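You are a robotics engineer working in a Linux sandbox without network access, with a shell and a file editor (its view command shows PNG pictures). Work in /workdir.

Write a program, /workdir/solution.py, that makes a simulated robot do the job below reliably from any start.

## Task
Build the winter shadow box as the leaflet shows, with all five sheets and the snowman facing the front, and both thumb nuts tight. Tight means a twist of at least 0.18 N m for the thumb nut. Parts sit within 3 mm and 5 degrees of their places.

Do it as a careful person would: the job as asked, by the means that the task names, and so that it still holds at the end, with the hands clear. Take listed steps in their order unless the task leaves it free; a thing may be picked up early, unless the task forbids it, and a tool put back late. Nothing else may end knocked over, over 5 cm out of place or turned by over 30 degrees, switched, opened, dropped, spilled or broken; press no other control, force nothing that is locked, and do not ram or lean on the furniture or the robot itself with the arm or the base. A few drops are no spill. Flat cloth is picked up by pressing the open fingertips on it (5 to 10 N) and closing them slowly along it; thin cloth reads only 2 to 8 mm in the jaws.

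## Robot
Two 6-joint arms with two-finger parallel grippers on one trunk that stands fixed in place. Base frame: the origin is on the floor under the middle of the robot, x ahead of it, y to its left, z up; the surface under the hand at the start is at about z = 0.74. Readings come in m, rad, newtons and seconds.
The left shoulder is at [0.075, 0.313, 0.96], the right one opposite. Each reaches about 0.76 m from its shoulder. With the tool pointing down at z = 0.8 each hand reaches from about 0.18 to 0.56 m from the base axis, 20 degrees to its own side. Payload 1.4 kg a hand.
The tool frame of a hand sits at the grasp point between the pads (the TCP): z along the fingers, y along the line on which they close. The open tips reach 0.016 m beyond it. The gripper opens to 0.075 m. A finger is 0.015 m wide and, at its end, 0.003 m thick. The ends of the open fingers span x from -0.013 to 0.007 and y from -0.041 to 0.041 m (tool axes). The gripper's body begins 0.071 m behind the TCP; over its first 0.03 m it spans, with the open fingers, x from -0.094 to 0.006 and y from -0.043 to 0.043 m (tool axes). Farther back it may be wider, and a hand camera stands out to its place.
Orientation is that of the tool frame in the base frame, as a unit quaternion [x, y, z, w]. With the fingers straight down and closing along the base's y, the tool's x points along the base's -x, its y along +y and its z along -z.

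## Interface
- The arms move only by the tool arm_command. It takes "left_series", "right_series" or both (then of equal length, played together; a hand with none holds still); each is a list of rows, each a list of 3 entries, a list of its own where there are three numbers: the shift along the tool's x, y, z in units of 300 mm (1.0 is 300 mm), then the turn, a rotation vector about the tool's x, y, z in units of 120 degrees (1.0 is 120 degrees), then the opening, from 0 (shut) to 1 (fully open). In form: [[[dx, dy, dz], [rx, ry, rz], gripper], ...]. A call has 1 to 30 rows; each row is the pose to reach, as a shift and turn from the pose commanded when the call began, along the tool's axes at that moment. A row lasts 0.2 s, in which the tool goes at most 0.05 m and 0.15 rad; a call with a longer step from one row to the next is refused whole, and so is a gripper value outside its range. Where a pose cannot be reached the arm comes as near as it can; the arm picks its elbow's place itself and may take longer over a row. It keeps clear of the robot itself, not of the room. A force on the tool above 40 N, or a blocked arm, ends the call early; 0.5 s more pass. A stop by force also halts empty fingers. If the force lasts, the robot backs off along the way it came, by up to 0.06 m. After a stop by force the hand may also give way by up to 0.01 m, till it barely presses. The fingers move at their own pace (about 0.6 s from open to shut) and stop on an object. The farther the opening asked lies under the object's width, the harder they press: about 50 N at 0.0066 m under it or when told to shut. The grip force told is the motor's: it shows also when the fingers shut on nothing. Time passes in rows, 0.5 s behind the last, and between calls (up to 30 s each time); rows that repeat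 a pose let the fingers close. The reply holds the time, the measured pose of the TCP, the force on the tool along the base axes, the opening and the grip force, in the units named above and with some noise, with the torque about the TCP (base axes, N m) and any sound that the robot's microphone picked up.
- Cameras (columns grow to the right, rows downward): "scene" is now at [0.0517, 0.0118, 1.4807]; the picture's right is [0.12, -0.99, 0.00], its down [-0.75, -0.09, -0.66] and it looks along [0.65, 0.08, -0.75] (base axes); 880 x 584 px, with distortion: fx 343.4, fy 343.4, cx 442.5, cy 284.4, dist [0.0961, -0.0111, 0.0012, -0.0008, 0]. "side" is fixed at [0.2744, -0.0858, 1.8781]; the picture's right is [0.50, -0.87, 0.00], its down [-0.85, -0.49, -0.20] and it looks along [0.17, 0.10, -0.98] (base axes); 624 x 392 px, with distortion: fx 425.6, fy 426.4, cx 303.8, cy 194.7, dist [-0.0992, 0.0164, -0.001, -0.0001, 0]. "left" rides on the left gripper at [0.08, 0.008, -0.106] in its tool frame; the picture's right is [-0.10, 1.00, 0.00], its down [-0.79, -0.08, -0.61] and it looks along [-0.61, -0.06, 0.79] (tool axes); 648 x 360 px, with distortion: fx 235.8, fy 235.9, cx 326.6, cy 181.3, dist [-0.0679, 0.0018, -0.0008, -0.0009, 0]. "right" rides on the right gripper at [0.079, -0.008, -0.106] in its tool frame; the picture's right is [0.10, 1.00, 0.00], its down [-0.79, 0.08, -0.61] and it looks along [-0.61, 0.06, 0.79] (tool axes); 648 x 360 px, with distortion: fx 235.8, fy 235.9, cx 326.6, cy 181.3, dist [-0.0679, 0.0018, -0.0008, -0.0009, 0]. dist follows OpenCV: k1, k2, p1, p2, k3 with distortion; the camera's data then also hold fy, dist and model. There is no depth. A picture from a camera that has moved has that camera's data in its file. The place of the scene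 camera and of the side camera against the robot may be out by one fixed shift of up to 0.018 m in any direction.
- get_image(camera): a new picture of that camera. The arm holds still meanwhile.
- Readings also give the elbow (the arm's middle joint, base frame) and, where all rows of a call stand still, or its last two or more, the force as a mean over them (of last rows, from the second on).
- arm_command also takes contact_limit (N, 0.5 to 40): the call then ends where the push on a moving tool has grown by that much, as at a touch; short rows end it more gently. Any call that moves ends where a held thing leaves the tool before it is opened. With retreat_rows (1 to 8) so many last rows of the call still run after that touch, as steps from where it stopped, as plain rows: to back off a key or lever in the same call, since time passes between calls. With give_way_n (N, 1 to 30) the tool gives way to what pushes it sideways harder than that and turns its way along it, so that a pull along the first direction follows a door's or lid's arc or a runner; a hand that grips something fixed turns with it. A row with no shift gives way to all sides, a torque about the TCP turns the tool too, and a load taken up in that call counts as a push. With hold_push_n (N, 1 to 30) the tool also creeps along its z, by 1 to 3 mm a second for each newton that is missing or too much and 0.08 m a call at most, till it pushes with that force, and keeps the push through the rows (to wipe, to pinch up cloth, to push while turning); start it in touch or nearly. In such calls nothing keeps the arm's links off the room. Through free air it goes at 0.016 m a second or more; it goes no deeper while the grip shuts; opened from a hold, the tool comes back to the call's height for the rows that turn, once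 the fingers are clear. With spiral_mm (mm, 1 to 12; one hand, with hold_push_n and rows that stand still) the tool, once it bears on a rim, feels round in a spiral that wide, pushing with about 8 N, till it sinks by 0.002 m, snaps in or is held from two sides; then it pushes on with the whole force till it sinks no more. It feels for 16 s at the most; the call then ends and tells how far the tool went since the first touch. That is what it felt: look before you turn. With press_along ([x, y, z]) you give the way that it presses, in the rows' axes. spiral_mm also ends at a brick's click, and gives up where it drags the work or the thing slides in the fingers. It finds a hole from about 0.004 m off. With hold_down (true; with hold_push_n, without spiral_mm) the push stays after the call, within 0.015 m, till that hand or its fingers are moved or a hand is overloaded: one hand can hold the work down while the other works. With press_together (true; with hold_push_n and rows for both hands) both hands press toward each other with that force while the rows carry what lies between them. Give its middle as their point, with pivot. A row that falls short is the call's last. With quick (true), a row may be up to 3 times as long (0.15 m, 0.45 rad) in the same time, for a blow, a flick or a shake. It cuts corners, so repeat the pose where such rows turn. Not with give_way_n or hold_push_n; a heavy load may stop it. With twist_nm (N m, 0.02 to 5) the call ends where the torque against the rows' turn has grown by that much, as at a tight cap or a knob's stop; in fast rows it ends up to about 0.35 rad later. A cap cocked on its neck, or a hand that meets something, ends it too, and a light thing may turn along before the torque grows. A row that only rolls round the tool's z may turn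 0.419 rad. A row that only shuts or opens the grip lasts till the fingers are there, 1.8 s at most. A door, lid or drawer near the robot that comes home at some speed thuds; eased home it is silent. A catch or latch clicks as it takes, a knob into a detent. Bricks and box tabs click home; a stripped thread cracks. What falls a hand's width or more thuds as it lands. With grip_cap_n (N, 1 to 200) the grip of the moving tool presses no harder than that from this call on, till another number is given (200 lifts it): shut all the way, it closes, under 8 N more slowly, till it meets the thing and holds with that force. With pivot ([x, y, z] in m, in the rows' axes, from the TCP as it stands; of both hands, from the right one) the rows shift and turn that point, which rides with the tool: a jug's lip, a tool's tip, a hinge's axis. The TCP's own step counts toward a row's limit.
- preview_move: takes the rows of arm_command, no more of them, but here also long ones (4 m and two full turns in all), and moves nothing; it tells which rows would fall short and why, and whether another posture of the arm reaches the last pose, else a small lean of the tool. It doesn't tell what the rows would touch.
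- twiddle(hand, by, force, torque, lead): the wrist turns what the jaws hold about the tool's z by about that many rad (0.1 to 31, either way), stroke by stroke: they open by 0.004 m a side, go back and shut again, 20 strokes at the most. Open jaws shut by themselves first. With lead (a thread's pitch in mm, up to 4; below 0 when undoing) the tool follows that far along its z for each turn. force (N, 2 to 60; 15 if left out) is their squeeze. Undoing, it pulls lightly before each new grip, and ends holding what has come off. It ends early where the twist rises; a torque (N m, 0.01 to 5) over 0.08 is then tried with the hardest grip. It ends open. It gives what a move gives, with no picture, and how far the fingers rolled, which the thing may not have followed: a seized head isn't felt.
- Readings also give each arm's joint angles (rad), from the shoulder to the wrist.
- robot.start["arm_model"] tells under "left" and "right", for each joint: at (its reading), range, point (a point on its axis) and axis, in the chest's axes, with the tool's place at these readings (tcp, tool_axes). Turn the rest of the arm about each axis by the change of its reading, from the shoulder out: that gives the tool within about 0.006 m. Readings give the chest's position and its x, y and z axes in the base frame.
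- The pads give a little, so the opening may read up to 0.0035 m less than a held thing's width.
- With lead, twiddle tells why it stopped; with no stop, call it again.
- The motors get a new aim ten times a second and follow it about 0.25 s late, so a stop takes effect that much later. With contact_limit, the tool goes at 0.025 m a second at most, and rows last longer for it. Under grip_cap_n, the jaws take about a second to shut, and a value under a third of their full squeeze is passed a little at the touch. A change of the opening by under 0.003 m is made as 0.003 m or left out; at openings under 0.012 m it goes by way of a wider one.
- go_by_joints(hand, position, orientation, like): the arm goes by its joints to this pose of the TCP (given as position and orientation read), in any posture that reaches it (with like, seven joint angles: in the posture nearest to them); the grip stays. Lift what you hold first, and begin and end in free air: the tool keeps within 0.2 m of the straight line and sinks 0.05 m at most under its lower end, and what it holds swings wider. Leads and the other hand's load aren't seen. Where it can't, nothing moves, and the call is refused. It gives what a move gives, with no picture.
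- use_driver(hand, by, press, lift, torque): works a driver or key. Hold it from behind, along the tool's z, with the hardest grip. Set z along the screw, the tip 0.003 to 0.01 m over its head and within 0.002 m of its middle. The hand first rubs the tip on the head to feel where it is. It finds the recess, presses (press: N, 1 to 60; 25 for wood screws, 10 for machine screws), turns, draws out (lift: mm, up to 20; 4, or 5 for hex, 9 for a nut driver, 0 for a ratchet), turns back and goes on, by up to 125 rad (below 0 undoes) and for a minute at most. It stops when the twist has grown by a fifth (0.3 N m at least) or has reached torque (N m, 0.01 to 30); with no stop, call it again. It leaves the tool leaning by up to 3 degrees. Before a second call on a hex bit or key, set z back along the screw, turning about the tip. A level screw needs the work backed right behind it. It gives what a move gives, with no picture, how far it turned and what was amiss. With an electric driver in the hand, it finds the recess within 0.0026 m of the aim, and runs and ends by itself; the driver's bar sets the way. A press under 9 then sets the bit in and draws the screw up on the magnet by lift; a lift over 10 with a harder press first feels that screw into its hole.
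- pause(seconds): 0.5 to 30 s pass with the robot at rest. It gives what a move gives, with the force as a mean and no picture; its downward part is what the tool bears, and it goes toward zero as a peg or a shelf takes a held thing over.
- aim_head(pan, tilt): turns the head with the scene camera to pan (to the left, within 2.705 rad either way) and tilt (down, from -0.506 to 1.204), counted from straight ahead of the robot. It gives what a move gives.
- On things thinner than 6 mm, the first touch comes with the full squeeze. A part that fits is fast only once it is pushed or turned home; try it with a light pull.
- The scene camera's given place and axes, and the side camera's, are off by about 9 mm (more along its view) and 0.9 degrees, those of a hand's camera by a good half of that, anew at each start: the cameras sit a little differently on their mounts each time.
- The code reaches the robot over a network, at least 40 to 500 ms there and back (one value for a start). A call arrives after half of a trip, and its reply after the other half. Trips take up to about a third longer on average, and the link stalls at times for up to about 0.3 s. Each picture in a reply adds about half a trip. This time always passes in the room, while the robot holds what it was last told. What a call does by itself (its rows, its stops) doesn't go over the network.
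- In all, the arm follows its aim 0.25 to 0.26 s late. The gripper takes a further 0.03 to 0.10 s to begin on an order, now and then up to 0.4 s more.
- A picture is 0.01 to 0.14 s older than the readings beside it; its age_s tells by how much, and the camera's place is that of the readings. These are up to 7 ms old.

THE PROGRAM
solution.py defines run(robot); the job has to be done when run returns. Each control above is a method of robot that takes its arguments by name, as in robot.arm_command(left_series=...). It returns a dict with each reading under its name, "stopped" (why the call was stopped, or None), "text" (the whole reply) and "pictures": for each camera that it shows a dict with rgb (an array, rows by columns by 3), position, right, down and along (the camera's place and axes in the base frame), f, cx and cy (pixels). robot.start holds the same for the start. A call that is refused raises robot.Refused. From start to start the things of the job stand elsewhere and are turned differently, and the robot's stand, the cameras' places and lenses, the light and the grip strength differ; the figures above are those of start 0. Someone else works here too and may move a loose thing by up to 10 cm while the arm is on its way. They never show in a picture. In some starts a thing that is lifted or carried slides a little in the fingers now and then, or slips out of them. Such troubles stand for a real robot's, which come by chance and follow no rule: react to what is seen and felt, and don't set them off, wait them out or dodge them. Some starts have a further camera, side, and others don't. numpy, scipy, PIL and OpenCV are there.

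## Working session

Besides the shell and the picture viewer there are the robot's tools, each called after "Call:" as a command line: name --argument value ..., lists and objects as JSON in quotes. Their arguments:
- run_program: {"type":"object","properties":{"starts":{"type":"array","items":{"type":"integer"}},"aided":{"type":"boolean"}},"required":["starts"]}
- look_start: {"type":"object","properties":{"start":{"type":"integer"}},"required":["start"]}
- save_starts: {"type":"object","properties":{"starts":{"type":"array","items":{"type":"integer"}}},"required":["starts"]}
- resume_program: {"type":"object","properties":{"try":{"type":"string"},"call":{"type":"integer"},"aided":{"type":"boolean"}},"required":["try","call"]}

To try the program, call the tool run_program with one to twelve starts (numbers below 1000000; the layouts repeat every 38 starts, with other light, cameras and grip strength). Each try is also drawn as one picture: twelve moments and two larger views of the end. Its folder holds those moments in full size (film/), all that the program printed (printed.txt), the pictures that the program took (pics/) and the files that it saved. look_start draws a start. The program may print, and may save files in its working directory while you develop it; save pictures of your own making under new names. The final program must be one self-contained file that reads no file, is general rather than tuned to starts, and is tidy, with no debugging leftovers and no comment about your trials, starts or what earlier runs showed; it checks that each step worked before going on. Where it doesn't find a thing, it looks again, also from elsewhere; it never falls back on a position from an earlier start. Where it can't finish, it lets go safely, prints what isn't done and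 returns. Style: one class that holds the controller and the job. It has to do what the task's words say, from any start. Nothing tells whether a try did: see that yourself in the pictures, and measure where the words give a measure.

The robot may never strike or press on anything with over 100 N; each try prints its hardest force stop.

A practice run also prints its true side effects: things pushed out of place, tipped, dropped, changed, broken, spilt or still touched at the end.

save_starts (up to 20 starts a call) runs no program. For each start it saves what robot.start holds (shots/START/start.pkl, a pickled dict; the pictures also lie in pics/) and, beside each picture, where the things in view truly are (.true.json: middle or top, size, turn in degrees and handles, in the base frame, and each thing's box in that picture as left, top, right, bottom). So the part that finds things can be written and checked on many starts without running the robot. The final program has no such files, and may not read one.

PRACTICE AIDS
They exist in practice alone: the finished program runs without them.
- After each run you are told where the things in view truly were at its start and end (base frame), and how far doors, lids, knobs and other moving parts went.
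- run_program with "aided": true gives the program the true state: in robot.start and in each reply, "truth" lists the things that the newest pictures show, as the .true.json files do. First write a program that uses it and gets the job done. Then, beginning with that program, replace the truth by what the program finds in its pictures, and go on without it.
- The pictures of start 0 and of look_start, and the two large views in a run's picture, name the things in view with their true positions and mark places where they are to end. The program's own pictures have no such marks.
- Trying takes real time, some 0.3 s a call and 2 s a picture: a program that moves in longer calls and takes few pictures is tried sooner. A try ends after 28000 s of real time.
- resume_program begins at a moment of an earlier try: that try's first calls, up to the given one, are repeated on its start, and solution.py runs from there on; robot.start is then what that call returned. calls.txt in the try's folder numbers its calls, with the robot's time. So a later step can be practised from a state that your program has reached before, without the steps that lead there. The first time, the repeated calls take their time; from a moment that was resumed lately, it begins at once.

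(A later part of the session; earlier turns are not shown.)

```bash
cd /workdir && cat src/e_control.py src/h_plan.py
```

```text
# ---------------------------------------------------------------- the controller and the job

# The calibration holds for each arm: joint offsets, joint play, the shoulder's twist and the camera's twist.
# Behind both arms stand x, y and yaw of the box.
BLOCK = {"left": 0, "right": 24}
ARM_MEAN = np.r_[np.zeros(6), -3e-3, -1.7e-3, -0.5e-3, np.zeros(15)]
ARM_SPREAD = np.r_[0.012, 0.02, 0.02, 0.06, 0.05, 0.03, [0.7e-3] * 6, [0.015] * 3, [0.02] * 3, [0.005] * 3, [0.008] * 3]
PINCH = np.array([-1, 0, 9]) * MM
WORK_X = 0.385
STROKE_YAWS = np.arange(-180, 181, 4) * DEG


class Trouble(Exception):
    """A step cannot be done from where things are now."""


class Blocked(Trouble):
    """A hand cannot get to where it is wanted."""


class Moved(Trouble):
    """A thing is not where the plan had it; one that is named has to be searched for."""


class Dropped(Trouble):
    """The named thing has slipped out of the fingers."""


class ShadowBoxBuilder:
    def __init__(self, robot):
        self.robot = robot
        self.reading = robot.start
        self.table = 0.74
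        self.state = np.r_[ARM_MEAN, ARM_MEAN, 1.0, 0, 0]
        self.doubt = np.diag(np.r_[ARM_SPREAD, ARM_SPREAD, 1e-4, 1e-4, 1e-4] ** 2)
        self.arms = {}
        for hand in SIDE:
            tool = self.read_tool(hand)
            self.arms[hand] = SimpleNamespace(
                sent=tool, q=self.read_joints(hand), play=np.zeros(6), strain=np.zeros(6), lag=LAG.copy(), plan=None,
                jaw=self.opening(hand), sure=True, eye=inv(tool) @ make_view(robot.start["pictures"][hand]).pose)
        self.things = {}
        self.done = []
        self.face_known = self.roof_known = False
        self.back = math.inf
        self.home_of_box = None
        self.random = np.random.default_rng(0)

    # ------------------------------------------------------------ readings and calibration

    def read_tool(self, hand):
        return pose(self.reading[hand + "_position"],
                    Rotation.from_quat(self.reading[hand + "_orientation"]).as_matrix())

    def read_joints(self, hand):
        """The motors' angles, sharpened by the finer reading of the tool's pose."""
        q = np.delete(self.reading[hand + "_joint angles"], 2)
        T, points, axes = skeleton(hand, q)
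        weights = np.repeat([5.0, 0.8], 3)
        rows = np.vstack([jacobian(T, points, axes) * weights[:, None], np.eye(6)])
        miss = untwist(inv(T) @ self.read_tool(hand)) * weights
        return q + np.linalg.lstsq(rows, np.r_[miss, np.zeros(6)], rcond=None)[0]

    def opening(self, hand):
        return self.reading[hand + "_opening"]

    def errors(self, hand):
        return self.state[BLOCK[hand]:BLOCK[hand] + 24].reshape(4, 6)

    def mount(self, hand):
        shoulder = pose(SHOULDER * [1, SIDE[hand], 1])
        return shoulder @ twist(self.errors(hand)[2]) @ inv(shoulder)

    def joints(self, hand):
        """The joints' true angles."""
        arm, (offsets, play) = self.arms[hand], self.errors(hand)[:2]
        return arm.q + offsets + sag(hand, arm.q) + play * arm.play

    def tool(self, hand, q=None):
        return self.mount(hand) @ forward(hand, self.joints(hand) if q is None else q)

    def eye(self, hand):
        return self.arms[hand].eye @ twist(self.errors(hand)[3])

    def solve(self, hand, T):
        return inverse(hand, inv(self.mount(hand)) @ T)

    def reserve(self, hand, T):
        """The room that the joints have left at a tool pose; below zero it is out of reach."""
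        return slack(self.solve(hand, T) - self.errors(hand)[0]) - 0.03

    @property
    def box(self):
        return pose((self.state[48], self.state[49], self.table), rz(self.state[50]))

    def learn(self, measure, noise):
        """One step of an iterated Kalman filter; measure() gives the miss and its slope at the present state."""
        before = self.state.copy()
        for _ in range(3):
            miss, slope = measure()
            gain = self.doubt @ slope.T @ np.linalg.inv(slope @ self.doubt @ slope.T + noise)
            self.state = before + gain @ (miss + slope @ (self.state - before))
        self.doubt = self.doubt - gain @ slope @ self.doubt
        self.doubt = (self.doubt + self.doubt.T) / 2

    def loosen_box(self, shift, turn):
        self.doubt[48:, 48:] += np.diag([shift, shift, turn]) ** 2

    def box_in_camera(self, hand):
        """Where the hand's camera should see the box, and how that twists with the state."""
        first, mount, box = BLOCK[hand], self.mount(hand), self.box
        T, points, axes = skeleton(hand, self.joints(hand))
        camera = mount @ T @ self.eye(hand)
        slope = np.zeros((6, len(self.state)))
        joints = jacobian(box, apply(mount, points), axes @ mount[:3, :3].T)
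        slope[:, first:first + 12] = -np.hstack([joints, joints * self.arms[hand].play])
        for column, frame in ((12, pose(apply(mount, points[0]))), (18, camera)):
            slope[:3, first + column:first + column + 3] = -box[:3, :3].T @ frame[:3, :3]
            slope[:, first + column + 3:first + column + 6] = -jacobian(box, frame[:3, 3], frame[:3, :3].T)
        slope[:2, 48:50], slope[5, 50] = box[:2, :2].T, 1
        return inv(camera) @ box, slope

    # ------------------------------------------------------------ moving

    def note(self, reply):
        self.reading = reply
        for hand, arm in self.arms.items():
            self.follow(arm, self.read_joints(hand))

    @staticmethod
    def follow(arm, q):
        arm.play, arm.q = np.clip(arm.play + (q - arm.q) / PLAY, -1, 1), q

    def send(self, series, **options):
        """Plays poses, given as the readings count them, to the motors. Tells whether all of them ran."""
        rows = {}
        for hand, poses in series.items():
            arm = self.arms[hand]
            steps = [untwist(inv(arm.sent) @ T) for T in poses]
            rows[hand + "_series"] = [[list(step[:3] / 0.3), list(step[3:] / (120 * DEG)), min(1.0, arm.jaw / JAW)]
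                                      for step in steps]
        reply = self.robot.arm_command(**rows, **options)
        self.note(reply)
        for hand, poses in series.items():
            self.arms[hand].sent = poses[-1]
        complete = not reply["stopped"] and "short" not in reply["text"]
        if not complete:
            print("DBG stop", reply["stopped"], [l for l in reply["text"].split("\n") if l.split(":")[0] not in reply or "short" in l])
        for hand in series:
            if not (complete and self.arms[hand].sure):
                self.regain(hand)
        for hand in SIDE:
            name = self.held(hand)
            if name and self.opening(hand) < 0.0015:
                self.put(name, self.where(name))
                raise Dropped(name)
        return complete

    def regain(self, hand):
        """After a call that ended early, makes the commanded pose a known one again."""
        arm, here = self.arms[hand], self.read_tool(hand)
        arm.sent, arm.strain, arm.sure = here, np.zeros(6), True
        try:
            self.note(self.robot.go_by_joints(
                hand=hand, position=list(here[:3, 3]), orientation=list(Rotation.from_matrix(here[:3, :3]).as_quat()),
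                like=self.reading[hand + "_joint angles"]))
        except self.robot.Refused:
            arm.sure = False

    def commands(self, hand, path, forces=None):
        """Motor angles that carry the joints along a path of true angles in spite of friction and play.

        forces holds for each step the force, in the base frame, that the fingertips are to exert.
        """
        arm = self.arms[hand]
        offsets, play = self.errors(hand)[:2]
        lead = inverse(hand, arm.sent) - arm.q - arm.strain
        push = np.clip(lead / np.where(lead > 0, *arm.lag), -1, 1)
        last, result = self.joints(hand), []
        for k, q in enumerate(path):
            push, last = np.clip(push + (q - last) / 0.002, -1, 1), q
            arm.strain = np.zeros(6)
            if forces is not None:
                T, points, axes = skeleton(hand, q)
                arm.strain = np.cross(axes, apply(T, PINCH) - points) @ forces[k] / STIFFNESS
            lag = np.where(push > 0, *arm.lag) - play
            result.append(q - offsets - sag(hand, q - offsets) + push * lag + arm.strain)
        return result

    def play_out(self, commands, **options):
        """Sends motor angles for one hand or both, with rows put in between where a step is too long."""
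        last = {hand: self.arms[hand].sent for hand in commands}
        series = {hand: [] for hand in commands}
        for row in zip(*commands.values()):
            goals = {hand: forward(hand, np.clip(q, Q_LOW, Q_HIGH)) for hand, q in zip(commands, row)}
            ways = {hand: between(last[hand], goals[hand], 0.047, 0.14) for hand in commands}
            for hand, way in ways.items():
                series[hand] += way + way[-1:] * (max(map(len, ways.values())) - len(way))
            last = goals
        count = max(map(len, series.values()))
        return all(self.send({hand: poses[k:k + 30] for hand, poses in series.items()}, **options)
                   for k in range(0, count, 30))

    def drive(self, paths, forces=None, **options):
        commands = {hand: self.commands(hand, path, forces and forces[hand]) for hand, path in paths.items()}
        for hand, path in paths.items():
            for q in path[:-3]:
                self.follow(self.arms[hand], q - self.errors(hand)[0] - sag(hand, q))
        done = self.play_out(commands, **options)
        for hand, path in paths.items() if done and not forces else ():
            self.learn_lag(hand, np.diff(path, axis=0)[-4:])
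        return done

    def learn_lag(self, hand, steps):
        """Notes how far friction keeps those joints behind that have just made their last steps in one direction."""
        arm = self.arms[hand]
        lead = inverse(hand, arm.sent) - arm.q
        for lag, usual, way in zip(arm.lag, LAG, (1, -1)):
            steady = (way * steps > -1e-4).all(0) & (way * steps.sum(0) > 0.012)
            lag += 0.3 * steady * (np.clip(way * lead, 0.3 * usual, 2.5 * usual) - lag)

    def straight(self, hand, goal, step=0.012, force=None, start=None):
        """Moves the tool in a straight line, towards the end of it pushing with force if that is given."""
        way = between(self.tool(hand) if start is None else start, goal, step, 5 * step)
        way += way[-1:] * (1 if force is None else 3)
        if min(self.reserve(hand, T) for T in way) < -0.06:
            raise Blocked(f"the {hand} hand does not reach {goal[:3, 3].round(3)}")
        shares = np.clip(np.arange(4 - len(way), 4) / 3, 0, 1)
        return self.drive({hand: [self.solve(hand, T) for T in way]},
                          None if force is None else {hand: np.outer(shares, force)})

    def grip(self, hand, opening, force=200):
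        self.arms[hand].jaw = opening
        self.send({hand: [self.arms[hand].sent]}, grip_cap_n=force)
        return self.opening(hand)

    def settle(self, hand, goal, point=PINCH, tolerance=0.7 * MM):
        """Brings a point that rides with the tool over its place at the goal.

        A joint cannot creep, so the wrist's joints step back a little and come again to where they are needed.
        """
        arm, target, bias = self.arms[hand], apply(goal, point), np.zeros(6)
        for _ in range(5):
            here, q = self.tool(hand), self.joints(hand)
            miss = target - apply(here, point)
            if np.linalg.norm(miss[:2]) < tolerance and abs(miss[2]) < 3 * MM:
                return True
            _, points, axes = skeleton(hand, q)
            slope = np.cross(axes, apply(here, point) - points).T
            if np.linalg.norm(miss) > 4 * MM or np.linalg.svd(slope[:2, 3:5])[1][-1] < 0.07:
                self.straight(hand, goal, 0.004, start=shifted(goal, dz=0.008))
                continue
            change = np.zeros(6)
            change[3:5] = np.linalg.solve(slope[:2, 3:5], miss[:2])
            way = np.where(slope[2] > 0.03, -1, np.where(slope[2] < -0.03, 1, np.sign(change))) * (np.abs(change) > 1e-3)
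            there = arm.q + way * (change * way + np.where(way > 0, *arm.lag) + bias)
            back = arm.q + way * (np.minimum(change * way, 0) - np.where(way < 0, *arm.lag) - 0.014)
            self.play_out({hand: [back, back, (back + 2 * there) / 3, there, there]})
            bias += 0.6 * way * np.clip(q + change - self.joints(hand), -0.005, 0.005)
        return False

    # ------------------------------------------------------------ planning

    def where(self, name):
        thing = self.things[name]
        return (self.box if thing.hand is None else self.tool(thing.hand)) @ thing.pose

    def put(self, name, T, hand=None):
        """Notes where a thing is: against the box, or against the hand that holds it."""
        self.things[name] = SimpleNamespace(pose=inv(self.box if hand is None else self.tool(hand)) @ T, hand=hand)

    def held(self, hand):
        return next((name for name, thing in self.things.items() if thing.hand == hand), None)

    def solids(self, *skipped, fixed=(*FRAME_SOLIDS, *BOARD_SOLIDS)):
        """The box, the board and all known things."""
        solids = moved_solids(self.box, fixed)
        for name in self.things.keys() - set(skipped):
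            solids += moved_solids(self.where(name), PARTS[name].solids)
        return solids

    def obstacles(self, *skipped):
        """The solids, the studs and rings, the table, the robot's chest, and the zone in which the leaflet stands."""
        fittings = [solid((x - r, y - r, 0), (x + r, y + r, top), self.box, 1) for places, r, top in
                    ((STUDS, 0.003, STUD_TOP), (RINGS.values(), 0.016, RING_TOP)) for x, y in places]
        return self.solids(*skipped) + fittings + BODY + [
            solid((-1, -1, 0), (2, 1, self.table), scale=1),
            solid((min(self.back, 1), -1, 0), (2, 1, self.table + 0.3), scale=1)]

    def surroundings(self, hand):
        """All that a hand must keep clear of, with the other arm as it stands."""
        other = OTHER[hand]
        joints = skeleton(other, self.joints(other))[1]
        arm = [solid((-45,) * 3, (45,) * 3, pose(p)) for p in np.linspace(joints[2], joints[3], 4)]
        return self.obstacles(self.held(hand)) + arm + [solid((-100, -50, -220), (110, 50, 20), self.tool(other))]

    def clearance(self, hand, q, opening, solids, load=None):
        """The gap that the arm leaves at true joint angles q; load holds points that ride with the tool."""
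        T, joints, _ = skeleton(hand, q)
        points, room = hand_points(hand, round(opening / MM))
        if load is not None:
            points, room = np.vstack([points, load]), np.r_[room, np.zeros(len(load))]
        links = np.vstack([np.linspace(joints[2], joints[3], 5), joints[4]])
        points, room = apply(self.mount(hand), np.vstack([apply(T, points), links])), np.r_[room, [0.045] * 6]
        solids = near(points[:-3] if joints[3, 2] > 0.95 else points, solids, 0.03)
        return min(0.03, distance(points, room, solids)) if solids else 0.03

    def load(self, hand):
        name = self.held(hand)
        return name and solid_points(moved_solids(self.things[name].pose, PARTS[name].solids))

    def room_at(self, hand, poses, opening, solids):
        """The least of the clearances at some tool poses; far below zero if one is out of reach."""
        if min(self.reserve(hand, T) for T in poses) < 0:
            return -1.0
        return min(self.clearance(hand, self.solve(hand, T), opening, solids) for T in poses)

    def within_reach(self, hand, T):
        """T, with the fingers leaning ahead as far as the wrist needs to get there."""
        pinch = apply(T, PINCH)
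        across = unit(np.cross(pinch - SHOULDER * [1, SIDE[hand], 1], [0, 0, 1]))
        poses = [pose(pinch, rotv(lean * DEG * across) @ T[:3, :3]) @ pose(-PINCH) for lean in range(0, 26, 2)]
        return next((T for T in poses if self.reserve(hand, T) > 0.03), poses[-1])

    def leg(self, hand, a, b, straight, shares):
        """Joint angles at some shares of the way from a to b, going by the joints or on a straight line."""
        if not straight:
            return [a + (b - a) * share for share in shares]
        A, B = forward(hand, a), forward(hand, b)
        shift, spin = B[:3, 3] - A[:3, 3], logm(A[:3, :3].T @ B[:3, :3])
        return [inverse(hand, pose(A[:3, 3] + share * shift, A[:3, :3] @ rotv(share * spin))) for share in shares]

    def route(self, hand, goal, margin):
        """The legs of a way to a tool pose that keeps a margin wherever its ends allow it."""
        solids, load, opening = self.surroundings(hand), self.load(hand), self.opening(hand)
        first, last = self.joints(hand), self.solve(hand, goal)
        ends = [(q, self.clearance(hand, q, opening, solids, load)) for q in (first, last)]

        def free(a, b, straight=False):
            for q in self.leg(hand, a, b, straight, np.linspace(0, 1, 2 + int(length(a, b) / 0.012))):
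                needed = min(gap - 0.002 + (0.0 if straight else 0.15 * length(q, end)) for end, gap in ends)
                if self.clearance(hand, q, opening, solids, load) < min(margin, needed):
                    return False
            return True

        def exits(q):
            T = self.tool(hand, q)
            poses = [shifted(T, dz=up) @ pose((0, 0, -back)) for up, back in
                     ((0.04, 0), (0, 0.05), (0.04, 0.04), (0.08, 0), (0.06, 0.1), (0.14, 0), (0.13, 0.08))]
            ways = [self.solve(hand, T) for T in poses if self.reserve(hand, T) > 0]
            return [q] + [way for way in ways if free(q, way, True)]

        if free(first, last):
            return [(first, last, False)]
        outs, ins = exits(first), exits(last)
        for a, b in sorted(itertools.product(outs, ins), key=lambda pair: length(first, *pair, last)):
            if free(a, b):
                return [(first, a, True), (a, b, False), (b, last, True)]
        vias = [(first + last) / 2 + self.random.normal([0, -0.35, -0.1, 0, 0, 0], 0.3) for _ in range(40)]
        for via in sorted(vias, key=lambda via: length(first, via, last)) + [self.solve(hand, self.home(hand))]:
            if slack(via) > 0.1 and self.clearance(hand, via, opening, solids, load) > margin:
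                a, b = (next((q for q in side[::-1][:4] if free(q, via)), None) for side in (outs, ins))
                if a is not None and b is not None:
                    return [(first, a, True), (a, via, False), (via, b, False), (b, last, True)]
        return None

    def travel(self, hand, goal):
        """Moves a hand through free air to a pose."""
        for _ in range(3):
            legs = self.route(hand, goal, 0.018) or self.route(hand, goal, 0.007)
            if not legs:
                break
            pace, path = 0.03 if self.held(hand) else 0.05, [legs[0][0]]
            for a, b, straight in (leg for leg in legs if length(*leg[:2]) > 0):
                count = 2 + int(max(length(a, b) * (1.6 if straight else 1.0), np.abs(b - a).max() / 2) / pace)
                path += self.leg(hand, a, b, straight, eased(count))
            if self.drive({hand: path[1:] + path[-1:]}):
                return
            aside = self.solve(hand, shifted(self.tool(hand), 0.01, 0.02 * SIDE[hand], 0.02))
            if self.clearance(hand, aside, self.opening(hand), self.surroundings(hand), self.load(hand)) > 0.007:
                self.drive({hand: [aside] * 2})
        raise Blocked(f"the {hand} hand finds no free way to {goal[:3, 3].round(3)}")

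    def home(self, hand):
        return pose((0.24, 0.42 * SIDE[hand], self.table + 0.27), aim(0.4 * SIDE[hand]))

    def park(self, hand):
        if np.linalg.norm(self.tool(hand)[:3, 3] - self.home(hand)[:3, 3]) > 0.03:
            self.travel(hand, self.home(hand))

    def viewpoint(self, hand, point, yaw, elevation, reach, below=12 * DEG):
        """A tool pose from which the camera sees a point from that direction, below the middle of its picture."""
        R = aim(yaw, 90 * DEG - elevation - 37.7 * DEG + below)
        sight = rz(yaw) @ [math.cos(elevation), 0, -math.sin(elevation)]
        return pose(point - reach * sight - R @ self.eye(hand)[:3, 3], R)

    def look_at(self, hand, point, yaw=0.0, elevation=55 * DEG, reach=0.19, skipped=()):
        """Brings a hand's camera as near to the wished viewpoint as is free, and takes a picture."""
        solids, screens = self.surroundings(hand), self.solids(*skipped)
        choices = itertools.product(np.arange(-6, 7) * 20 * DEG, np.array([0, -12, 12, -24, 24]) * DEG, (0, 0.04, 0.09, 0.15))
        for turn, rise, back in sorted(choices, key=lambda c: abs(c[0]) + 1.5 * abs(c[1]) + 6 * c[2]):
            T = self.viewpoint(hand, point, yaw + turn, elevation + rise, reach + back)
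            if self.room_at(hand, [T], self.opening(hand), solids) > 0.02:
                sight = np.linspace(point, (T @ self.eye(hand))[:3, 3], 30)[2:]
                if distance(sight, 0.0, screens) > 0.004:
                    self.travel(hand, T)
                    return self.snap(hand)
        raise Blocked(f"the {hand} hand cannot look at {point.round(3)}")
```

```bash
cd /workdir && cat src/a_head.py src/c_vision.py src/d_colour.py
```

```text
"""Builds the winter shadow box with two soft arms, by camera and kinematics alone.

All poses are 4 x 4 matrices in the base frame. Lengths are in metres, except in tables that are scaled by MM.
"""
import functools
import itertools
import math
from types import SimpleNamespace

import cv2
import numpy as np
from scipy.spatial.transform import Rotation

MM = 1e-3
DEG = math.pi / 180


# ---------------------------------------------------------------- poses

def rotv(vector):
    return cv2.Rodrigues(np.asarray(vector, float))[0]


def logm(R):
    return Rotation.from_matrix(R).as_rotvec()


def rx(a):
    c, s = math.cos(a), math.sin(a)
    return np.array([[1, 0, 0], [0, c, -s], [0, s, c]])


def ry(a):
    c, s = math.cos(a), math.sin(a)
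    return np.array([[c, 0, s], [0, 1, 0], [-s, 0, c]])


def rz(a):
    c, s = math.cos(a), math.sin(a)
    return np.array([[c, -s, 0], [s, c, 0], [0, 0, 1]])


def pose(p=(0, 0, 0), R=None):
    T = np.eye(4)
    T[:3, 3] = p
    if R is not None:
        T[:3, :3] = R
    return T


def inv(T):
    return pose(-T[:3, :3].T @ T[:3, 3], T[:3, :3].T)


def apply(T, points):
    return np.asarray(points) @ T[:3, :3].T + T[:3, 3]


def twist(v):
    """The pose made of a shift v[:3] and a rotation vector v[3:]."""
    return pose(v[:3], rotv(v[3:]))


def untwist(T):
    return np.r_[T[:3, 3], logm(T[:3, :3])]


def shifted(T, dx=0.0, dy=0.0, dz=0.0):
    return pose((dx, dy, dz)) @ T


def heading(T, axis=0):
    return math.atan2(T[1, axis], T[0, axis])


def wrap(angle):
    return (angle + math.pi) % (2 * math.pi) - math.pi


def unit(v):
    return v / (np.linalg.norm(v, axis=-1, keepdims=True) + 1e-12)


def aim(yaw=0.0, pitch=0.0):
    """Tool axes with the camera behind the fingers as seen along yaw, the fingers leaning ahead by pitch."""
    return rz(yaw) @ ry(math.pi - pitch)


def between(A, B, step=0.02, turn=0.08):
    """Poses on the straight way from A to B, without A."""
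    shift, spin = B[:3, 3] - A[:3, 3], logm(A[:3, :3].T @ B[:3, :3])
    n = max(1, math.ceil(np.linalg.norm(shift) / step), math.ceil(np.linalg.norm(spin) / turn))
    return [pose(A[:3, 3] + shift * k / n, A[:3, :3] @ rotv(spin * k / n)) for k in range(1, n + 1)]


# ---------------------------------------------------------------- the arms

SIDE = {"left": 1.0, "right": -1.0}
OTHER = {"left": "right", "right": "left"}
SHOULDER = np.array([0.06, 0.3, 0.96])
OUTSET, UPPER, FORE, ELBOW_SET, LINK, HAND, CRANK = 0.0204, 0.264, 0.2523, 0.2402, 0.0739, 0.1663, 0.0445
Q_LOW = np.array([-2.58, -1.53, 0.30, -1.535, 0.04, -2.059])
Q_HIGH = np.array([3.0, 2.059, 3.05, 1.535, 3.10, 2.059])
LAG = np.array([[7, 18, 12, 13, 11, 10], [7, 20, 16, 15, 11, 10]]) * 1e-3
PLAY = np.array([3, 2, 1, 1, 1, 1]) * 1e-3
STIFFNESS = np.array([80, 80, 80, 10, 10, 10.0])
GIVE = np.array([0, 0.9, 0.5, 7, 7, 0]) * 1e-3
LEVERS = np.array([0.45, 0.45, 0.35, 0.25, 0.18, 0.1])
JAW = 0.075


def skeleton(hand, q):
    """The tool pose, and a point on each joint's axis with that axis."""
    s = SIDE[hand]
    base = rz(-s * q[0])
    slopes = q[1], q[1] + q[2] - ELBOW_SET, q[1] + q[2] + q[3]
    points = [SHOULDER * [1, s, 1]]
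    points.append(points[0] + OUTSET * base[:, 0])
    for length, slope in zip((UPPER, FORE, LINK), slopes):
        points.append(points[-1] + length * (base @ [math.sin(slope), 0, math.cos(slope)]))
    points.append(points[-1])
    wrist = base @ ry(slopes[2])
    R = wrist @ rx(-s * (q[4] - math.pi / 2)) @ rz(-s * q[5])
    axes = [-s * base[:, 2], base[:, 1], base[:, 1], base[:, 1], -s * wrist[:, 0], -s * R[:, 2]]
    return pose(points[-1] + R @ [CRANK, 0, HAND], R), np.array(points), np.array(axes)


def sag(hand, q):
    """How far the arm's own weight bends each joint beyond its motor."""
    T, points, axes = skeleton(hand, q)
    masses = [(1, points[1:3].mean(0), 1.0), (2, points[2:4].mean(0), 1.0), (3, points[4], 0.5),
              (5, apply(T, (-0.03, 0, -0.1)), 0.9)]
    return GIVE * sum(np.cross(at - points, [0, 0, -9.8 * mass]) * axes * (np.arange(6) <= link)[:, None]
                      for link, at, mass in masses).sum(1)


def forward(hand, q):
    return skeleton(hand, q)[0]


def jacobian(T, points, axes):
    """How a pose T shifts and turns, in its own axes, for a turn about each of the axes."""
    return np.vstack([(np.cross(axes, T[:3, 3] - points) @ T[:3, :3]).T, (axes @ T[:3, :3]).T])


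def inverse(hand, T):
    """Joint angles for a tool pose; out of reach, the elbow's angle comes out beyond its range."""
    s, R = SIDE[hand], T[:3, :3]
    w = T[:3, 3] - R @ [CRANK, 0, HAND] - SHOULDER * [1, s, 1]
    swing = math.atan2(w[1], w[0])
    M = rz(-swing) @ R
    slope = math.atan2(-M[0, 2], -M[2, 2]) + math.pi
    r, z = math.hypot(w[0], w[1]) - OUTSET - LINK * math.sin(slope), w[2] - LINK * math.cos(slope)
    c = (r * r + z * z - UPPER ** 2 - FORE ** 2) / (2 * UPPER * FORE)
    bend = math.acos(max(-1.0, min(1.0, c)))
    lift = math.atan2(r, z) - math.atan2(FORE * math.sin(bend), UPPER + FORE * math.cos(bend))
    elbow = bend + ELBOW_SET - max(0.0, c - 1.0)
    return np.array([-s * swing, lift, elbow, slope - lift - elbow,
                     math.pi / 2 + s * math.asin(max(-1.0, min(1.0, M[1, 2]))), -s * math.atan2(M[1, 0], M[1, 1])])


def slack(q):
    """How far the joint nearest to the end of its range is from that end."""
    return float(min((q - Q_LOW).min(), (Q_HIGH - q).min()))


def length(*stops):
    """Roughly how far the hand moves along a chain of joint angles."""
    return float(np.linalg.norm(np.diff(stops, axis=0) * LEVERS, axis=1).sum())


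def hand_blocks(hand, opening):
    """The hand as blocks of eight corners each, in the tool frame."""
    def block(near, far):
        return np.array([(x, y, z) for z, xs, ys in (near, far) for x in xs for y in ys], float) * MM

    half, side = opening / MM / 2, 8 * SIDE[hand]
    levels = [(16, -9, 2.6), (-10, -31, 7.5), (-40, -58, 20), (-55, -94, 26), (-72, -94, 26)]
    blocks = []
    for s in (1, -1):
        cuts = [(z, (x, 6), (s * half, s * (half + thick))) for z, x, thick in levels]
        blocks += [block(a, b) for a, b in zip(cuts, cuts[1:])]
    for z0, z1, xs, ys in ((-60, -101, (-94, 6), (-43, 43)), (-101, -200, (-78, -11), (-33, 33)),
                           (-108, -120, (-11, 75), (side - 6, side + 6)),
                           (-99, -133, (72, 105), (side - 13, side + 13))):
        blocks.append(block((z0, xs, ys), (z1, xs, ys)))
    return blocks


def spread(block, gap=0.012):
    """Points that cover the faces of a block."""
    cube = block.reshape(2, 2, 2, 3)
    counts = [math.ceil(np.linalg.norm(np.diff(cube, axis=k), axis=-1).max() / gap) + 1 for k in range(3)]
    blends = [np.c_[1 - t, t] for t in (np.linspace(0, 1, n) for n in counts)]
    points = np.einsum("ai,bj,ck,ijkx->abcx", *blends, cube)
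    outside = np.ones(counts, bool)
    outside[1:-1, 1:-1, 1:-1] = False
    return points[outside]


@functools.lru_cache(maxsize=None)
def hand_points(hand, opening_mm):
    """Points on the hand, and the room that each should be given."""
    points = np.vstack([spread(block, 0.007 if block[0, 2] > 0 else 0.016)
                        for block in hand_blocks(hand, opening_mm * MM)])
    points = points[np.unique((points * 1e4).round(), axis=0, return_index=True)[1]]
    return points, np.clip(-0.06 * points[:, 2], 0, 0.005)


def distance(points, room, solids):
    """The least gap between some points, each with its room round it, and some solids."""
    frames, low, high = (np.array(column) for column in zip(*solids))
    local = np.einsum("sni,sij->snj", points - frames[:, None, :3, 3], frames[:, :3, :3], optimize=True)
    out = np.maximum(low[:, None] - local, local - high[:, None])
    return float((np.linalg.norm(np.maximum(out, 0), axis=-1) + np.minimum(out.max(-1), 0) - room).min())


def near(points, solids, margin):
    """Those solids that may come within margin of the points."""
    frames, low, high = (np.array(column) for column in zip(*solids))
    middle = np.einsum("sij,sj->si", frames[:, :3, :3], (low + high) / 2) + frames[:, :3, 3]
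    half = np.einsum("sij,sj->si", np.abs(frames[:, :3, :3]), (high - low) / 2) + margin
    close = ((middle - half < points.max(0)) & (middle + half > points.min(0))).all(1)
    return list(itertools.compress(solids, close))


def solid_points(solids, gap=0.012):
    return np.vstack([apply(frame, spread(np.array(list(itertools.product(*zip(low, high)))), gap))
                      for frame, low, high in solids])


def eased(count):
    """Shares of a way, up to all of it, that start and end gently."""
    t = np.arange(1, count + 1) / count
    return t - 0.7 * np.sin(2 * math.pi * t) / (2 * math.pi)

# ---------------------------------------------------------------- pictures

def make_view(picture):
    left, _, right = np.linalg.svd(np.array([picture["right"], picture["down"], picture["along"]], float).T)
    rgb = np.asarray(picture["rgb"])
    return SimpleNamespace(
        rgb=rgb, soft=cv2.GaussianBlur(np.sqrt(rgb.astype(np.float32) + 12), (0, 0), 0.6),
        pose=pose(picture["position"], left @ right), size=np.array(rgb.shape[1::-1]),
        focus=np.array([picture["f"], picture.get("fy", picture["f"])]),
        centre=np.array([picture["cx"], picture["cy"]]), dist=picture.get("dist", [0] * 5),
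        covered=np.zeros(rgb.shape[:2], np.uint8))


def to_pixels(view, seen):
    """Pixels of points that are given in the camera's axes."""
    depth = np.maximum(seen[..., 2], 1e-3)
    x, y = np.clip(seen[..., 0] / depth, -2, 2), np.clip(seen[..., 1] / depth, -2, 2)
    k1, k2, p1, p2, k3 = view.dist
    r2 = np.minimum(x * x + y * y, 4.2)
    k = 1 + r2 * (k1 + r2 * (k2 + r2 * k3))
    return np.stack([x * k + 2 * p1 * x * y + p2 * (r2 + 2 * x * x),
                     y * k + p1 * (r2 + 2 * y * y) + 2 * p2 * x * y], -1) * view.focus + view.centre


def project(view, points):
    return to_pixels(view, apply(inv(view.pose), points))


def rays(view, pixels):
    """Base-frame directions through the pixels."""
    pixels = np.asarray(pixels, float)
    seen = np.concatenate([(pixels - view.centre) / view.focus, np.ones_like(pixels[..., :1])], -1)
    for _ in range(20):
        seen[..., :2] += (pixels - to_pixels(view, seen)) / view.focus
    return unit(seen @ view.pose[:3, :3].T)


def at_height(view, pixels, z):
    way = rays(view, pixels)
    return view.pose[:3, 3] + way * (z - view.pose[2, 3]) / np.minimum(way[..., 2:], -1e-3)


def lookup(view, image, pixels):
    """Nearest-pixel values of a map; zero outside the picture."""
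    index = np.rint(pixels).astype(int)
    inside = ((index >= 0) & (index < view.size)).all(-1)
    index = np.clip(index, 0, view.size - 1)
    return image[index[..., 1], index[..., 0]] * inside


def in_sight(view, points, solids=()):
    """Which points lie in the picture, hidden neither by the robot nor by one of the solids."""
    seen = apply(inv(view.pose), points)
    pixels = to_pixels(view, seen)
    good = (seen[:, 2] > 0.02) & (np.abs(seen[:, :2]) < 1.8 * seen[:, 2:]).all(1)
    good &= ((pixels > 3) & (pixels < view.size - 4)).all(1) & (lookup(view, view.covered, pixels) == 0)
    for frame, low, high in solids:
        back = inv(frame)
        start = apply(back, points)
        way = apply(back, view.pose[:3, 3]) - start + 1e-12
        a, b = (low + 3e-4 - start) / way, (high - 3e-4 - start) / way
        enter, leave = np.minimum(a, b).max(1), np.maximum(a, b).min(1)
        good &= ~((enter < leave) & (leave > 0) & (enter < 1))
    return good


def cover(view, points, margin):
    """Marks the convex body with these corners as blocking the view."""
    seen = apply(inv(view.pose), points)
    seen = seen[seen[:, 2] > 0.005]
    if len(seen) > 2:
        hull = cv2.convexHull(np.rint(to_pixels(view, seen)).astype(np.int32))
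        cv2.fillConvexPoly(view.covered, hull, 1)
        cv2.polylines(view.covered, [hull], True, 1, 2 * margin)


def visible(view, outline, solids):
    """The rows of an outline that show, with their pixels and the edges' normals in the picture."""
    facing = ((view.pose[:3, 3] - outline[:, :3]) * outline[:, 6:]).sum(1) >= 0
    outline = outline[facing & in_sight(view, outline[:, :3], solids)]
    pixels = project(view, outline[:, :3])
    along = unit(project(view, outline[:, :3] + 1e-3 * outline[:, 3:6]) - pixels)
    return outline[:, :3], pixels, along[:, ::-1] * [1, -1]


def probe(view, pixels, normals, reach):
    """Distance along each normal to the likeliest edge within reach, and the weight that edge deserves."""
    steps = np.arange(-reach - 1, reach + 1.01, 0.5)
    profile = 0
    for aside in (-1, 0, 1):
        at = (pixels + aside * normals[:, ::-1] * [1, -1])[:, None] + normals[:, None] * steps[:, None]
        profile = profile + cv2.remap(view.soft, at.astype(np.float32), None, cv2.INTER_LINEAR,
                                      borderMode=cv2.BORDER_REPLICATE) / 3
    slope = np.linalg.norm(profile[:, 2:] - profile[:, :-2], axis=-1)
    before, middle, after, steps = slope[:, :-2], slope[:, 1:-1], slope[:, 2:], steps[2:-2]
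    merit = ((middle > before) & (middle >= after)) * np.minimum(middle, 0.8) * np.exp(-1.4 * (steps / reach) ** 2)
    best = np.arange(len(pixels)), merit.argmax(1)
    bend = np.minimum(before[best] - 2 * middle[best] + after[best], -1e-6)
    offsets = steps[best[1]] + np.clip(0.25 * (before[best] - after[best]) / bend, -0.5, 0.5)
    return offsets, np.clip((middle[best] - 0.08) / 0.25, 0, 1) * (merit[best] > 0)


def fit_pose(views, outline_of, start, spread_of_start, solids=(), own=(), reaches=(6, 4, 3, 2, 2)):
    """Fits a rigid thing to the edges in some views.

    outline_of(eye) gives its outline for a viewpoint in its own frame, own are its solids, and spread_of_start
    tells how far it may be from the start pose along and about its own axes.
    """
    T, prior = start, np.diag(1 / np.square(spread_of_start))
    found = SimpleNamespace(pose=start, match=0.0, count=0, information=np.zeros((6, 6)))
    for reach in reaches:
        rows = []
        for view in views:
            outline = moved(T, outline_of(apply(inv(T), view.pose[:3, 3])))
            points, pixels, normals = visible(view, outline, list(solids) + moved_solids(T, own))
            if len(points):
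                pull = np.stack([((project(view, points + 1e-5 * axis) - pixels) * normals).sum(1) / 1e-5
                                 for axis in T[:3, :3].T], 1)
                rows.append(np.c_[pull, np.cross(apply(inv(T), points), pull), *probe(view, pixels, normals, reach)])
        if not rows:
            return found
        rows = np.vstack(rows)
        J, offsets, strength = rows[:, :6], rows[:, 6], rows[:, 7]
        step, home = np.zeros(6), untwist(inv(T) @ start)
        for _ in range(6):
            miss = offsets - J @ step
            weights = strength / (1 + (4 * miss / reach) ** 2) ** 2
            information = J.T @ (J * weights[:, None])
            step = np.linalg.solve(information + prior, J.T @ (weights * offsets) + prior @ home)
        T = T @ twist(step)
        found = SimpleNamespace(pose=T, match=float(np.mean((np.abs(miss) < 0.8) & (strength > 0.1))),
                                count=len(J), information=information)
    return found


def edge_maps(view):
    """For eight directions of the normal, how much each pixel stands out as an edge."""
    soft = cv2.GaussianBlur(view.soft, (0, 0), 0.8)
    gx, gy = cv2.Sobel(soft, -1, 1, 0) / 8, cv2.Sobel(soft, -1, 0, 1) / 8
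    maps = []
    for a in np.arange(8) * math.pi / 8:
        c, s = np.float32(math.cos(a)), np.float32(math.sin(a))
        edge = np.linalg.norm(gx * c + gy * s, axis=2) - 1.5 * np.linalg.norm(gy * c - gx * s, axis=2)
        edge = cv2.dilate(np.clip(edge, 0, 0.3) * (view.covered == 0), np.ones((3, 3), np.uint8))
        maps.append(cv2.GaussianBlur(edge, (0, 0), 1.5) - 0.7 * cv2.GaussianBlur(edge, (0, 0), 8))
    return np.array(maps)


def edge_scores(view, maps, seen, normals):
    """The mean edge merit of each of several placings of the same outline points, given in the camera's axes."""
    bins = np.rint(np.arctan2(normals[:, 1], normals[:, 0]) * 8 / math.pi).astype(int) % 8
    pixels = to_pixels(view, seen)
    return sum(lookup(view, maps[k], pixels[:, bins == k]).sum(1) for k in range(8)) / max(1, len(bins))


def swings(view, outline, solids, span):
    """The few turns about the camera, of up to span, that bring an outline best onto the picture's edges."""
    points, _, normals = visible(view, outline, solids)
    across = np.arange(-span, span + 1e-6, 3 / view.focus[0])
    turns = np.array(list(itertools.product(across, across, np.linspace(-0.7, 0.7, 9) * span)))
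    seen = np.einsum("nj,kij->kni", apply(inv(view.pose), points[::2]), Rotation.from_rotvec(turns).as_matrix())
    scores, best = edge_scores(view, edge_maps(view), seen, normals[::2]), []
    for _ in range(3):
        turn = turns[scores.argmax()]
        scores[np.linalg.norm((turns - turn) * [1, 1, 0.4], axis=1) < 5 / view.focus[0]] = -np.inf
        best.append(view.pose @ pose(R=rotv(turn)) @ inv(view.pose))
    return best


def fit_box(view, box, solids, span=0.0, roof=None):
    """Fits the frame in a view; a search, as far round as span, goes by the board as well."""
    outline = box_outline(apply(inv(box), view.pose[:3, 3]), roof)
    if span:
        outline = np.vstack([outline, BOARD_OUTLINE])
    shifts = swings(view, moved(box, outline), solids, span) if span else [np.eye(4)]
    own = moved_solids(inv(box), solids)
    return max((fit_pose([view], lambda eye: outline, shift @ box, [0.02] * 3 + [0.08] * 3, own=own, reaches=reaches)
                for shift in shifts for reaches in ((6, 4, 3, 2, 2), (3, 3, 2, 2))), key=lambda fit: fit.match)


def ramp(value, zero, one):
    return np.clip((value - zero) / (one - zero), 0, 1)


def colour_maps(view):
    """For each of the kit's colours, how much each pixel has it."""
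    red, green, blue = np.log(cv2.GaussianBlur(view.rgb.astype(np.float32), (0, 0), 0.6) + 6).transpose(2, 0, 1)
    warm, cold, free = red - green, blue - green, view.covered == 0
    grey = free & (np.abs(warm) < 0.2) & (np.abs(cold) < 0.2)
    if grey.mean() > 0.05:
        warm, cold = warm - np.median(warm[grey]), cold - np.median(cold[grey])
    light = green - np.median(green[free])
    maps = {"pink": ramp(warm, 0.08, 0.35) * ramp(cold, -0.06, 0.1) * ramp(warm - cold, 0.8, 0.55)
            * ramp(warm - cold, -0.1, 0.05),
            "green": ramp(-warm, 0.2, 0.5) * ramp(-cold, 0.1, 0.3),
            "yellow": ramp(-cold, 0.55, 0.95) * ramp(warm, 0.6, 0.42) * ramp(warm, -0.1, 0.08),
            "red": ramp(warm - np.abs(cold), 0.5, 0.9),
            "blue": ramp(cold, 0.25, 0.5) * ramp(warm, 0.0, -0.2),
            "purple": ramp(cold, 0.3, 0.6) * ramp(warm, 0.0, 0.15),
            "white": ramp(np.hypot(warm, cold), 0.3, 0.15) * ramp(light, -0.7, 0.0),
            "black": ramp(light, -0.45, -0.95)}
    maps["wood"] = ramp(warm - cold, 0.15, 0.3) * ramp(warm - cold, 1.3, 0.9)
    maps.update({"not " + colour: 1 - maps[colour] for colour in ("yellow", "wood")})
    return {colour: (image * free).astype(np.float32) for colour, image in maps.items()}


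def peaks(image, blur, least, count):
    """The pixels of the highest hills of a map."""
    soft = cv2.GaussianBlur(image, (0, 0), blur)
    rows, columns = np.nonzero((soft == cv2.dilate(soft, np.ones((int(4 * blur) | 1,) * 2))) & (soft > least))
    return np.c_[columns, rows][np.argsort(-soft[rows, columns])[:count]].astype(float)


def paint_scores(view, maps, paint, poses):
    """How well a part's colours show at each of many poses, from 0 to 1."""
    seen, scores = inv(view.pose) @ poses, []
    for colour, dots in paint.items():
        points = np.einsum("nij,kj->nki", seen[:, :3, :3], dots[:, :3]) + seen[:, None, :3, 3]
        facing = np.maximum(-(np.einsum("nij,kj->nki", seen[:, :3, :3], dots[:, 3:]) * unit(points)).sum(-1), 0)
        shown = lookup(view, maps[colour], to_pixels(view, points))
        scores.append(((shown * facing).sum(1) + 0.3) / (facing.sum(1) + 0.6))
    return np.exp(np.mean(np.log(np.array(scores) + 0.01), 0))


def scatter(centre, span, count, turns):
    """Poses on a level grid round a point, with each of the given rotations."""
    steps = np.linspace(-span, span, count)
    poses = np.tile(np.eye(4), (len(turns), count, count, 1, 1))
    poses[..., :3, :3] = np.array(turns)[:, None, None]
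    poses[..., :3, 3] = centre + np.stack(np.broadcast_arrays(steps[:, None], steps, 0.0), -1)
    return poses.reshape(-1, 4, 4)
```

```bash
cd /workdir && cat lib.py dev.py st.py mk.py t23.py; ls runs | tail -8; ls runs/034_start25
```

```text
import glob
for _f in sorted(glob.glob('/workdir/src/[a-d]_*.py')): exec(compile(open(_f).read(),_f,'exec'))
import pickle,time
from common import grid,save,start,truth
np.set_printoptions(precision=2,suppress=True,linewidth=200)
def tcp_of(rd,h): return pose(rd[h+'_position'],Rotation.from_quat(rd[h+'_orientation']).as_matrix())
def draw(v,pts,s=3,col=(255,0,0),im=None):
    if im is None: im=cv2.resize(v.rgb,None,fx=s,fy=s,interpolation=cv2.INTER_CUBIC)
    for u in project(v,pts): cv2.circle(im,tuple(((u+.5)*s-.5).round().astype(int).tolist()),1,col,-1)
    return im
def load_class(extra=''):
    src=''.join(open(f).read() for f in sorted(glob.glob('/workdir/src/[e-x]_*.py')))+extra
    open('/tmp/cls.py','w').write(src); exec(compile(src,'/tmp/cls.py','exec'),globals()); return ShadowBoxBuilder
def replay(run,fy,extra='',verbose=False):
    st,rec,log=pickle.load(open(f'runs/{run}/rec.pkl','rb')); cur=[None]
    b=load_class(extra)(SimpleNamespace(start=st,get_image=lambda camera:cur[0])); b.state[48:50]=.513,fy
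    return b,cur,rec
def from_state(run,call):
    cls=load_class(open('/workdir/dev.py').read().split('def run(')[0]); b=Dev.__new__(Dev); np.set_printoptions(precision=3)
    vars(b).update(pickle.load(open(f'runs/{run}/state_{call}.pkl','rb'))); b.robot=SimpleNamespace(truth=[],n=0); return b
def from_pic(run,k,_c={}):
    if run not in _c: _c[run]=pickle.load(open(f'runs/{run}/rec.pkl','rb'))[0]
    cam,png,d,tr,st=_c[run][k]
    cls=load_class(open('/workdir/dev.py').read().split('def run(')[0]); b=Dev.__new__(Dev); vars(b).update(pickle.loads(st)); b.robot=SimpleNamespace(truth=tr,n=0)
    v=SimpleNamespace(**d); v.rgb=cv2.imdecode(png,1); v.soft=cv2.GaussianBlur(np.sqrt(v.rgb.astype(np.float32)+12),(0,0),.6); v.covered=np.zeros(v.rgb.shape[:2],np.uint8); b.mark_robot(v)
    return b,v


import pickle, base64, traceback, time, zlib
np.set_printoptions(precision=1, suppress=True, linewidth=200, legacy='1.25')
TRUE = {"snowman": "snowman", "fir": "fir figure", "roof": "roof", "first nut": "nut", "second nut": "nut"}
def dbg_angles(T): return 'yaw %.0f pitch %.0f' % (wrap(heading(T, 1) - math.pi / 2) / DEG, math.atan2(-T[2, 0], -T[2, 2]) / DEG)
class Counted:
    def __init__(s, robot, n=0): s.r, s.n, s.start, s.Refused, s.truth = robot, n, robot.start, robot.Refused, robot.start.get('truth', [])
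    def __getattr__(s, k):
        def call(**kw):
            s.n += 1
            r = getattr(s.r, k)(**kw)
            if k == 'get_image': s.truth = r.get('truth', [])
            return r
        return call
class Dev(ShadowBoxBuilder):
    views = []; log = []
    def snap(self, camera):
        v = super().snap(camera); print(f'[{self.robot.n} p{len(Dev.views)}]', end=' ')
        Dev.views.append((camera, cv2.imencode('.png', v.rgb)[1], {k: x for k, x in vars(v).items() if k not in ('rgb', 'soft', 'covered')}, self.robot.truth, pickle.dumps(self.pack())))
        return v
    def send(self, series, **o):
        r = super().send(series, **o)
        for h in series: Dev.log.append((h, inverse(h, self.arms[h].sent), self.arms[h].q, self.reading[h + '_ft_force'], self.reading[h + '_ft_torque']))
        return r
    def pack(self): return {k: v for k, v in vars(self).items() if k != 'robot'}
    def mark(self, tag):
        print(f'\n=== {tag} call {self.robot.n} clock {self.reading["clock"]} cpu {time.process_time():.0f}')
        pickle.dump(self.pack(), open(f'state_{self.robot.n}.pkl', 'wb'))
    def dbg_error(self, name, T=None):
        """truth minus estimate (mm), both taken against the box; then yaw and tilt"""
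        T = self.where(name) if T is None else T
        ts = [t for t in self.robot.truth if TRUE.get(name, name + ' sheet') in t['name']]
        if not ts: return ''
        for f in self.robot.truth:
            if 'box frame' in f['name']: self.gauge = pose((*f['centre'][:2], .74), rz((f['yaw'] + 90) * DEG))
        if not hasattr(self, 'gauge') or np.shape(self.gauge) != (4, 4): return ''
        T = inv(self.box) @ T; c = apply(T, (0, 0, ts[0]['size'][2] / 2)); G = inv(self.gauge)
        t = min(ts, key=lambda t: np.linalg.norm(c - apply(G, t['centre'])))
        return f"TRUE {(apply(G, t['centre']) - c) * 1000} yaw {wrap((t['yaw'] - 90) * DEG + heading(G)) / DEG:.0f} vs {heading(T) / DEG:.1f} tilt {t['tilt']} vs {math.acos(min(1, T[2, 2])) / DEG:.0f}"
def run(robot):
    b = Dev.__new__(Dev)
    if STATE: vars(b).update(pickle.loads(zlib.decompress(base64.b64decode(STATE)))); b.robot = Counted(robot, CALL)
    else: b.__init__(Counted(robot))
    try: body(b)
    except Exception: print(traceback.format_exc())
    finally: b.mark('end'); pickle.dump((Dev.views, Dev.log), open('rec.pkl', 'wb'))
import sys,pickle,re
run=sys.argv[1]; views=pickle.load(open(f'runs/{run}/rec.pkl','rb'))[0]
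for c,k in re.findall(r'\[(\d+) p(\d+)\]',open(f'runs/{run}/printed.txt').read()):
    if c==sys.argv[2]: open(f'runs/{run}/state_{c}.pkl','wb').write(views[int(k)][4]); print('saved',c,k)
import sys,glob,re,base64,zlib
src=''.join(open(f).read() for f in sorted(glob.glob('/workdir/src/[a-y]_*.py')))
if sys.argv[1]=='final':
    src=''.join(l for l in src.splitlines(True) if 'DBG' not in l)+open('/workdir/src/z_run.py').read()
else:
    st,call=None,0
    if len(sys.argv)>2:
        call=int(sys.argv[3]); st=base64.b64encode(zlib.compress(open(f'/workdir/runs/{sys.argv[2]}/state_{call}.pkl','rb').read())).decode()
    src+=open('/workdir/dev.py').read()+f'STATE={st!r}\nCALL={call}\n'+open(sys.argv[1]).read()
compile(src,'solution.py','exec'); open('/workdir/solution.py','w').write(src)
from t18 import *
import sys
ShadowBoxBuilder=load_class(open('/workdir/dev.py').read().split('def run(')[0])
from lib import *
def world(i):
    b=ShadowBoxBuilder(SimpleNamespace(start=start(i))); B=box_of(i); b.state[48:]=*B[:2,3],0; b.back=B[0,3]+.154; T=alltruth(i); b.face_known=True
    for n,r in zip(SLOTS,(1,4,0,3,2)): b.put(n,B@pose((RAILS_X[r],RAILS_Y,BOARD_TOP)))
    for n,t in [('snowman',T['wooden snowman figure']),('fir',T['wooden fir figure']),('roof',T['shadow box roof'])]+list(zip(NUTS,T['nuts'].values())):
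        R=rz((t['yaw']-90)*DEG)
        if t['tilt']>45:
            R=rz(pickle.load(open('lying.pkl','rb'))[i,n])@ry(t['tilt']*DEG)
        b.put(n,pose(np.array(t['centre'])-R[:,2]*t['size'][2]/2,R))
    return b
def show(n,p,b): return f" {n[:3]}:{p.hand[0]}{p.cost:.1f}"+('' if p.final else ('L' if lies(p.goal) else 'a'))
def sim(i):
    b=world(i); out=[f'{i}:']
    def fetch(name,mk):
        p=mk()
        if p is None: raise Trouble('no plan '+name)
        out.append(show(name,p,b)); return p
    def aside(name,p):
        g=p.goal if lies(p.goal) else pose((*p.goal[:2,3],BOARD_TOP),rz(heading(p.goal))); b.put(name,b.box@g)
    b.fetch=fetch; b.set_aside=aside; b.examine=lambda n:None; t0=time.time()
    try:
        b.clear_the_way(); out.append(' |'); shift=WORK_X-b.box[0,3]
        for h,T in b.wall_grips().items():
            r=min(b.reserve(h,shifted(T,dx=dx,dz=dz)) for dx,dz in((0,0),(shift,0),(shift-.01,.11)))
            if r<0.03: out.append(f' pull {h} {r:.2f}')
        still={n:b.where(n) for n in FIGURES if b.where(n)[1,3]-b.box[1,3]<-.36}
        b.state[48]=WORK_X
        for n,T in still.items(): b.put(n,T)
        for n in SEATS:
            p=b.bring(n,SEATS[n],.03 if n in FIGURES else .118 if n in SLOTS else .028 if n in NUTS else .04); b.put(n,b.box@p.goal)
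            if n in NUTS: out.append('(%s)'%','.join('%d'%(np.subtract(*b.stroke_range(n,h))/DEG) for h in SIDE))
        for B in (b.box,box_of(i)):
            for h,T in b.edge_pushes(B).items():
                r=min(b.reserve(h,shifted(T,dx=-.01,dz=dz)) for dz in (0,.03,.11)); c=b.clearance(h,b.solve(h,shifted(T,dx=-.01)),0,BODY)
                if r<.05 or c<.01: out.append(f' push {h} {r:.2f} {c:.3f}')
    except Trouble as e: out.append(' !!'+str(e))
    print(''.join(out),f'{time.time()-t0:.0f}s',flush=True)
if __name__=='__main__':
    for i in eval(sys.argv[1]): sim(i)
030_start0
031_start0
032_start0
033_start0
034_start1
034_start25
034_start7
034_start9
calls.txt
film
film.png
pics
printed.txt
rec.pkl
solution.py
state_210.pkl
state_30.pkl
```

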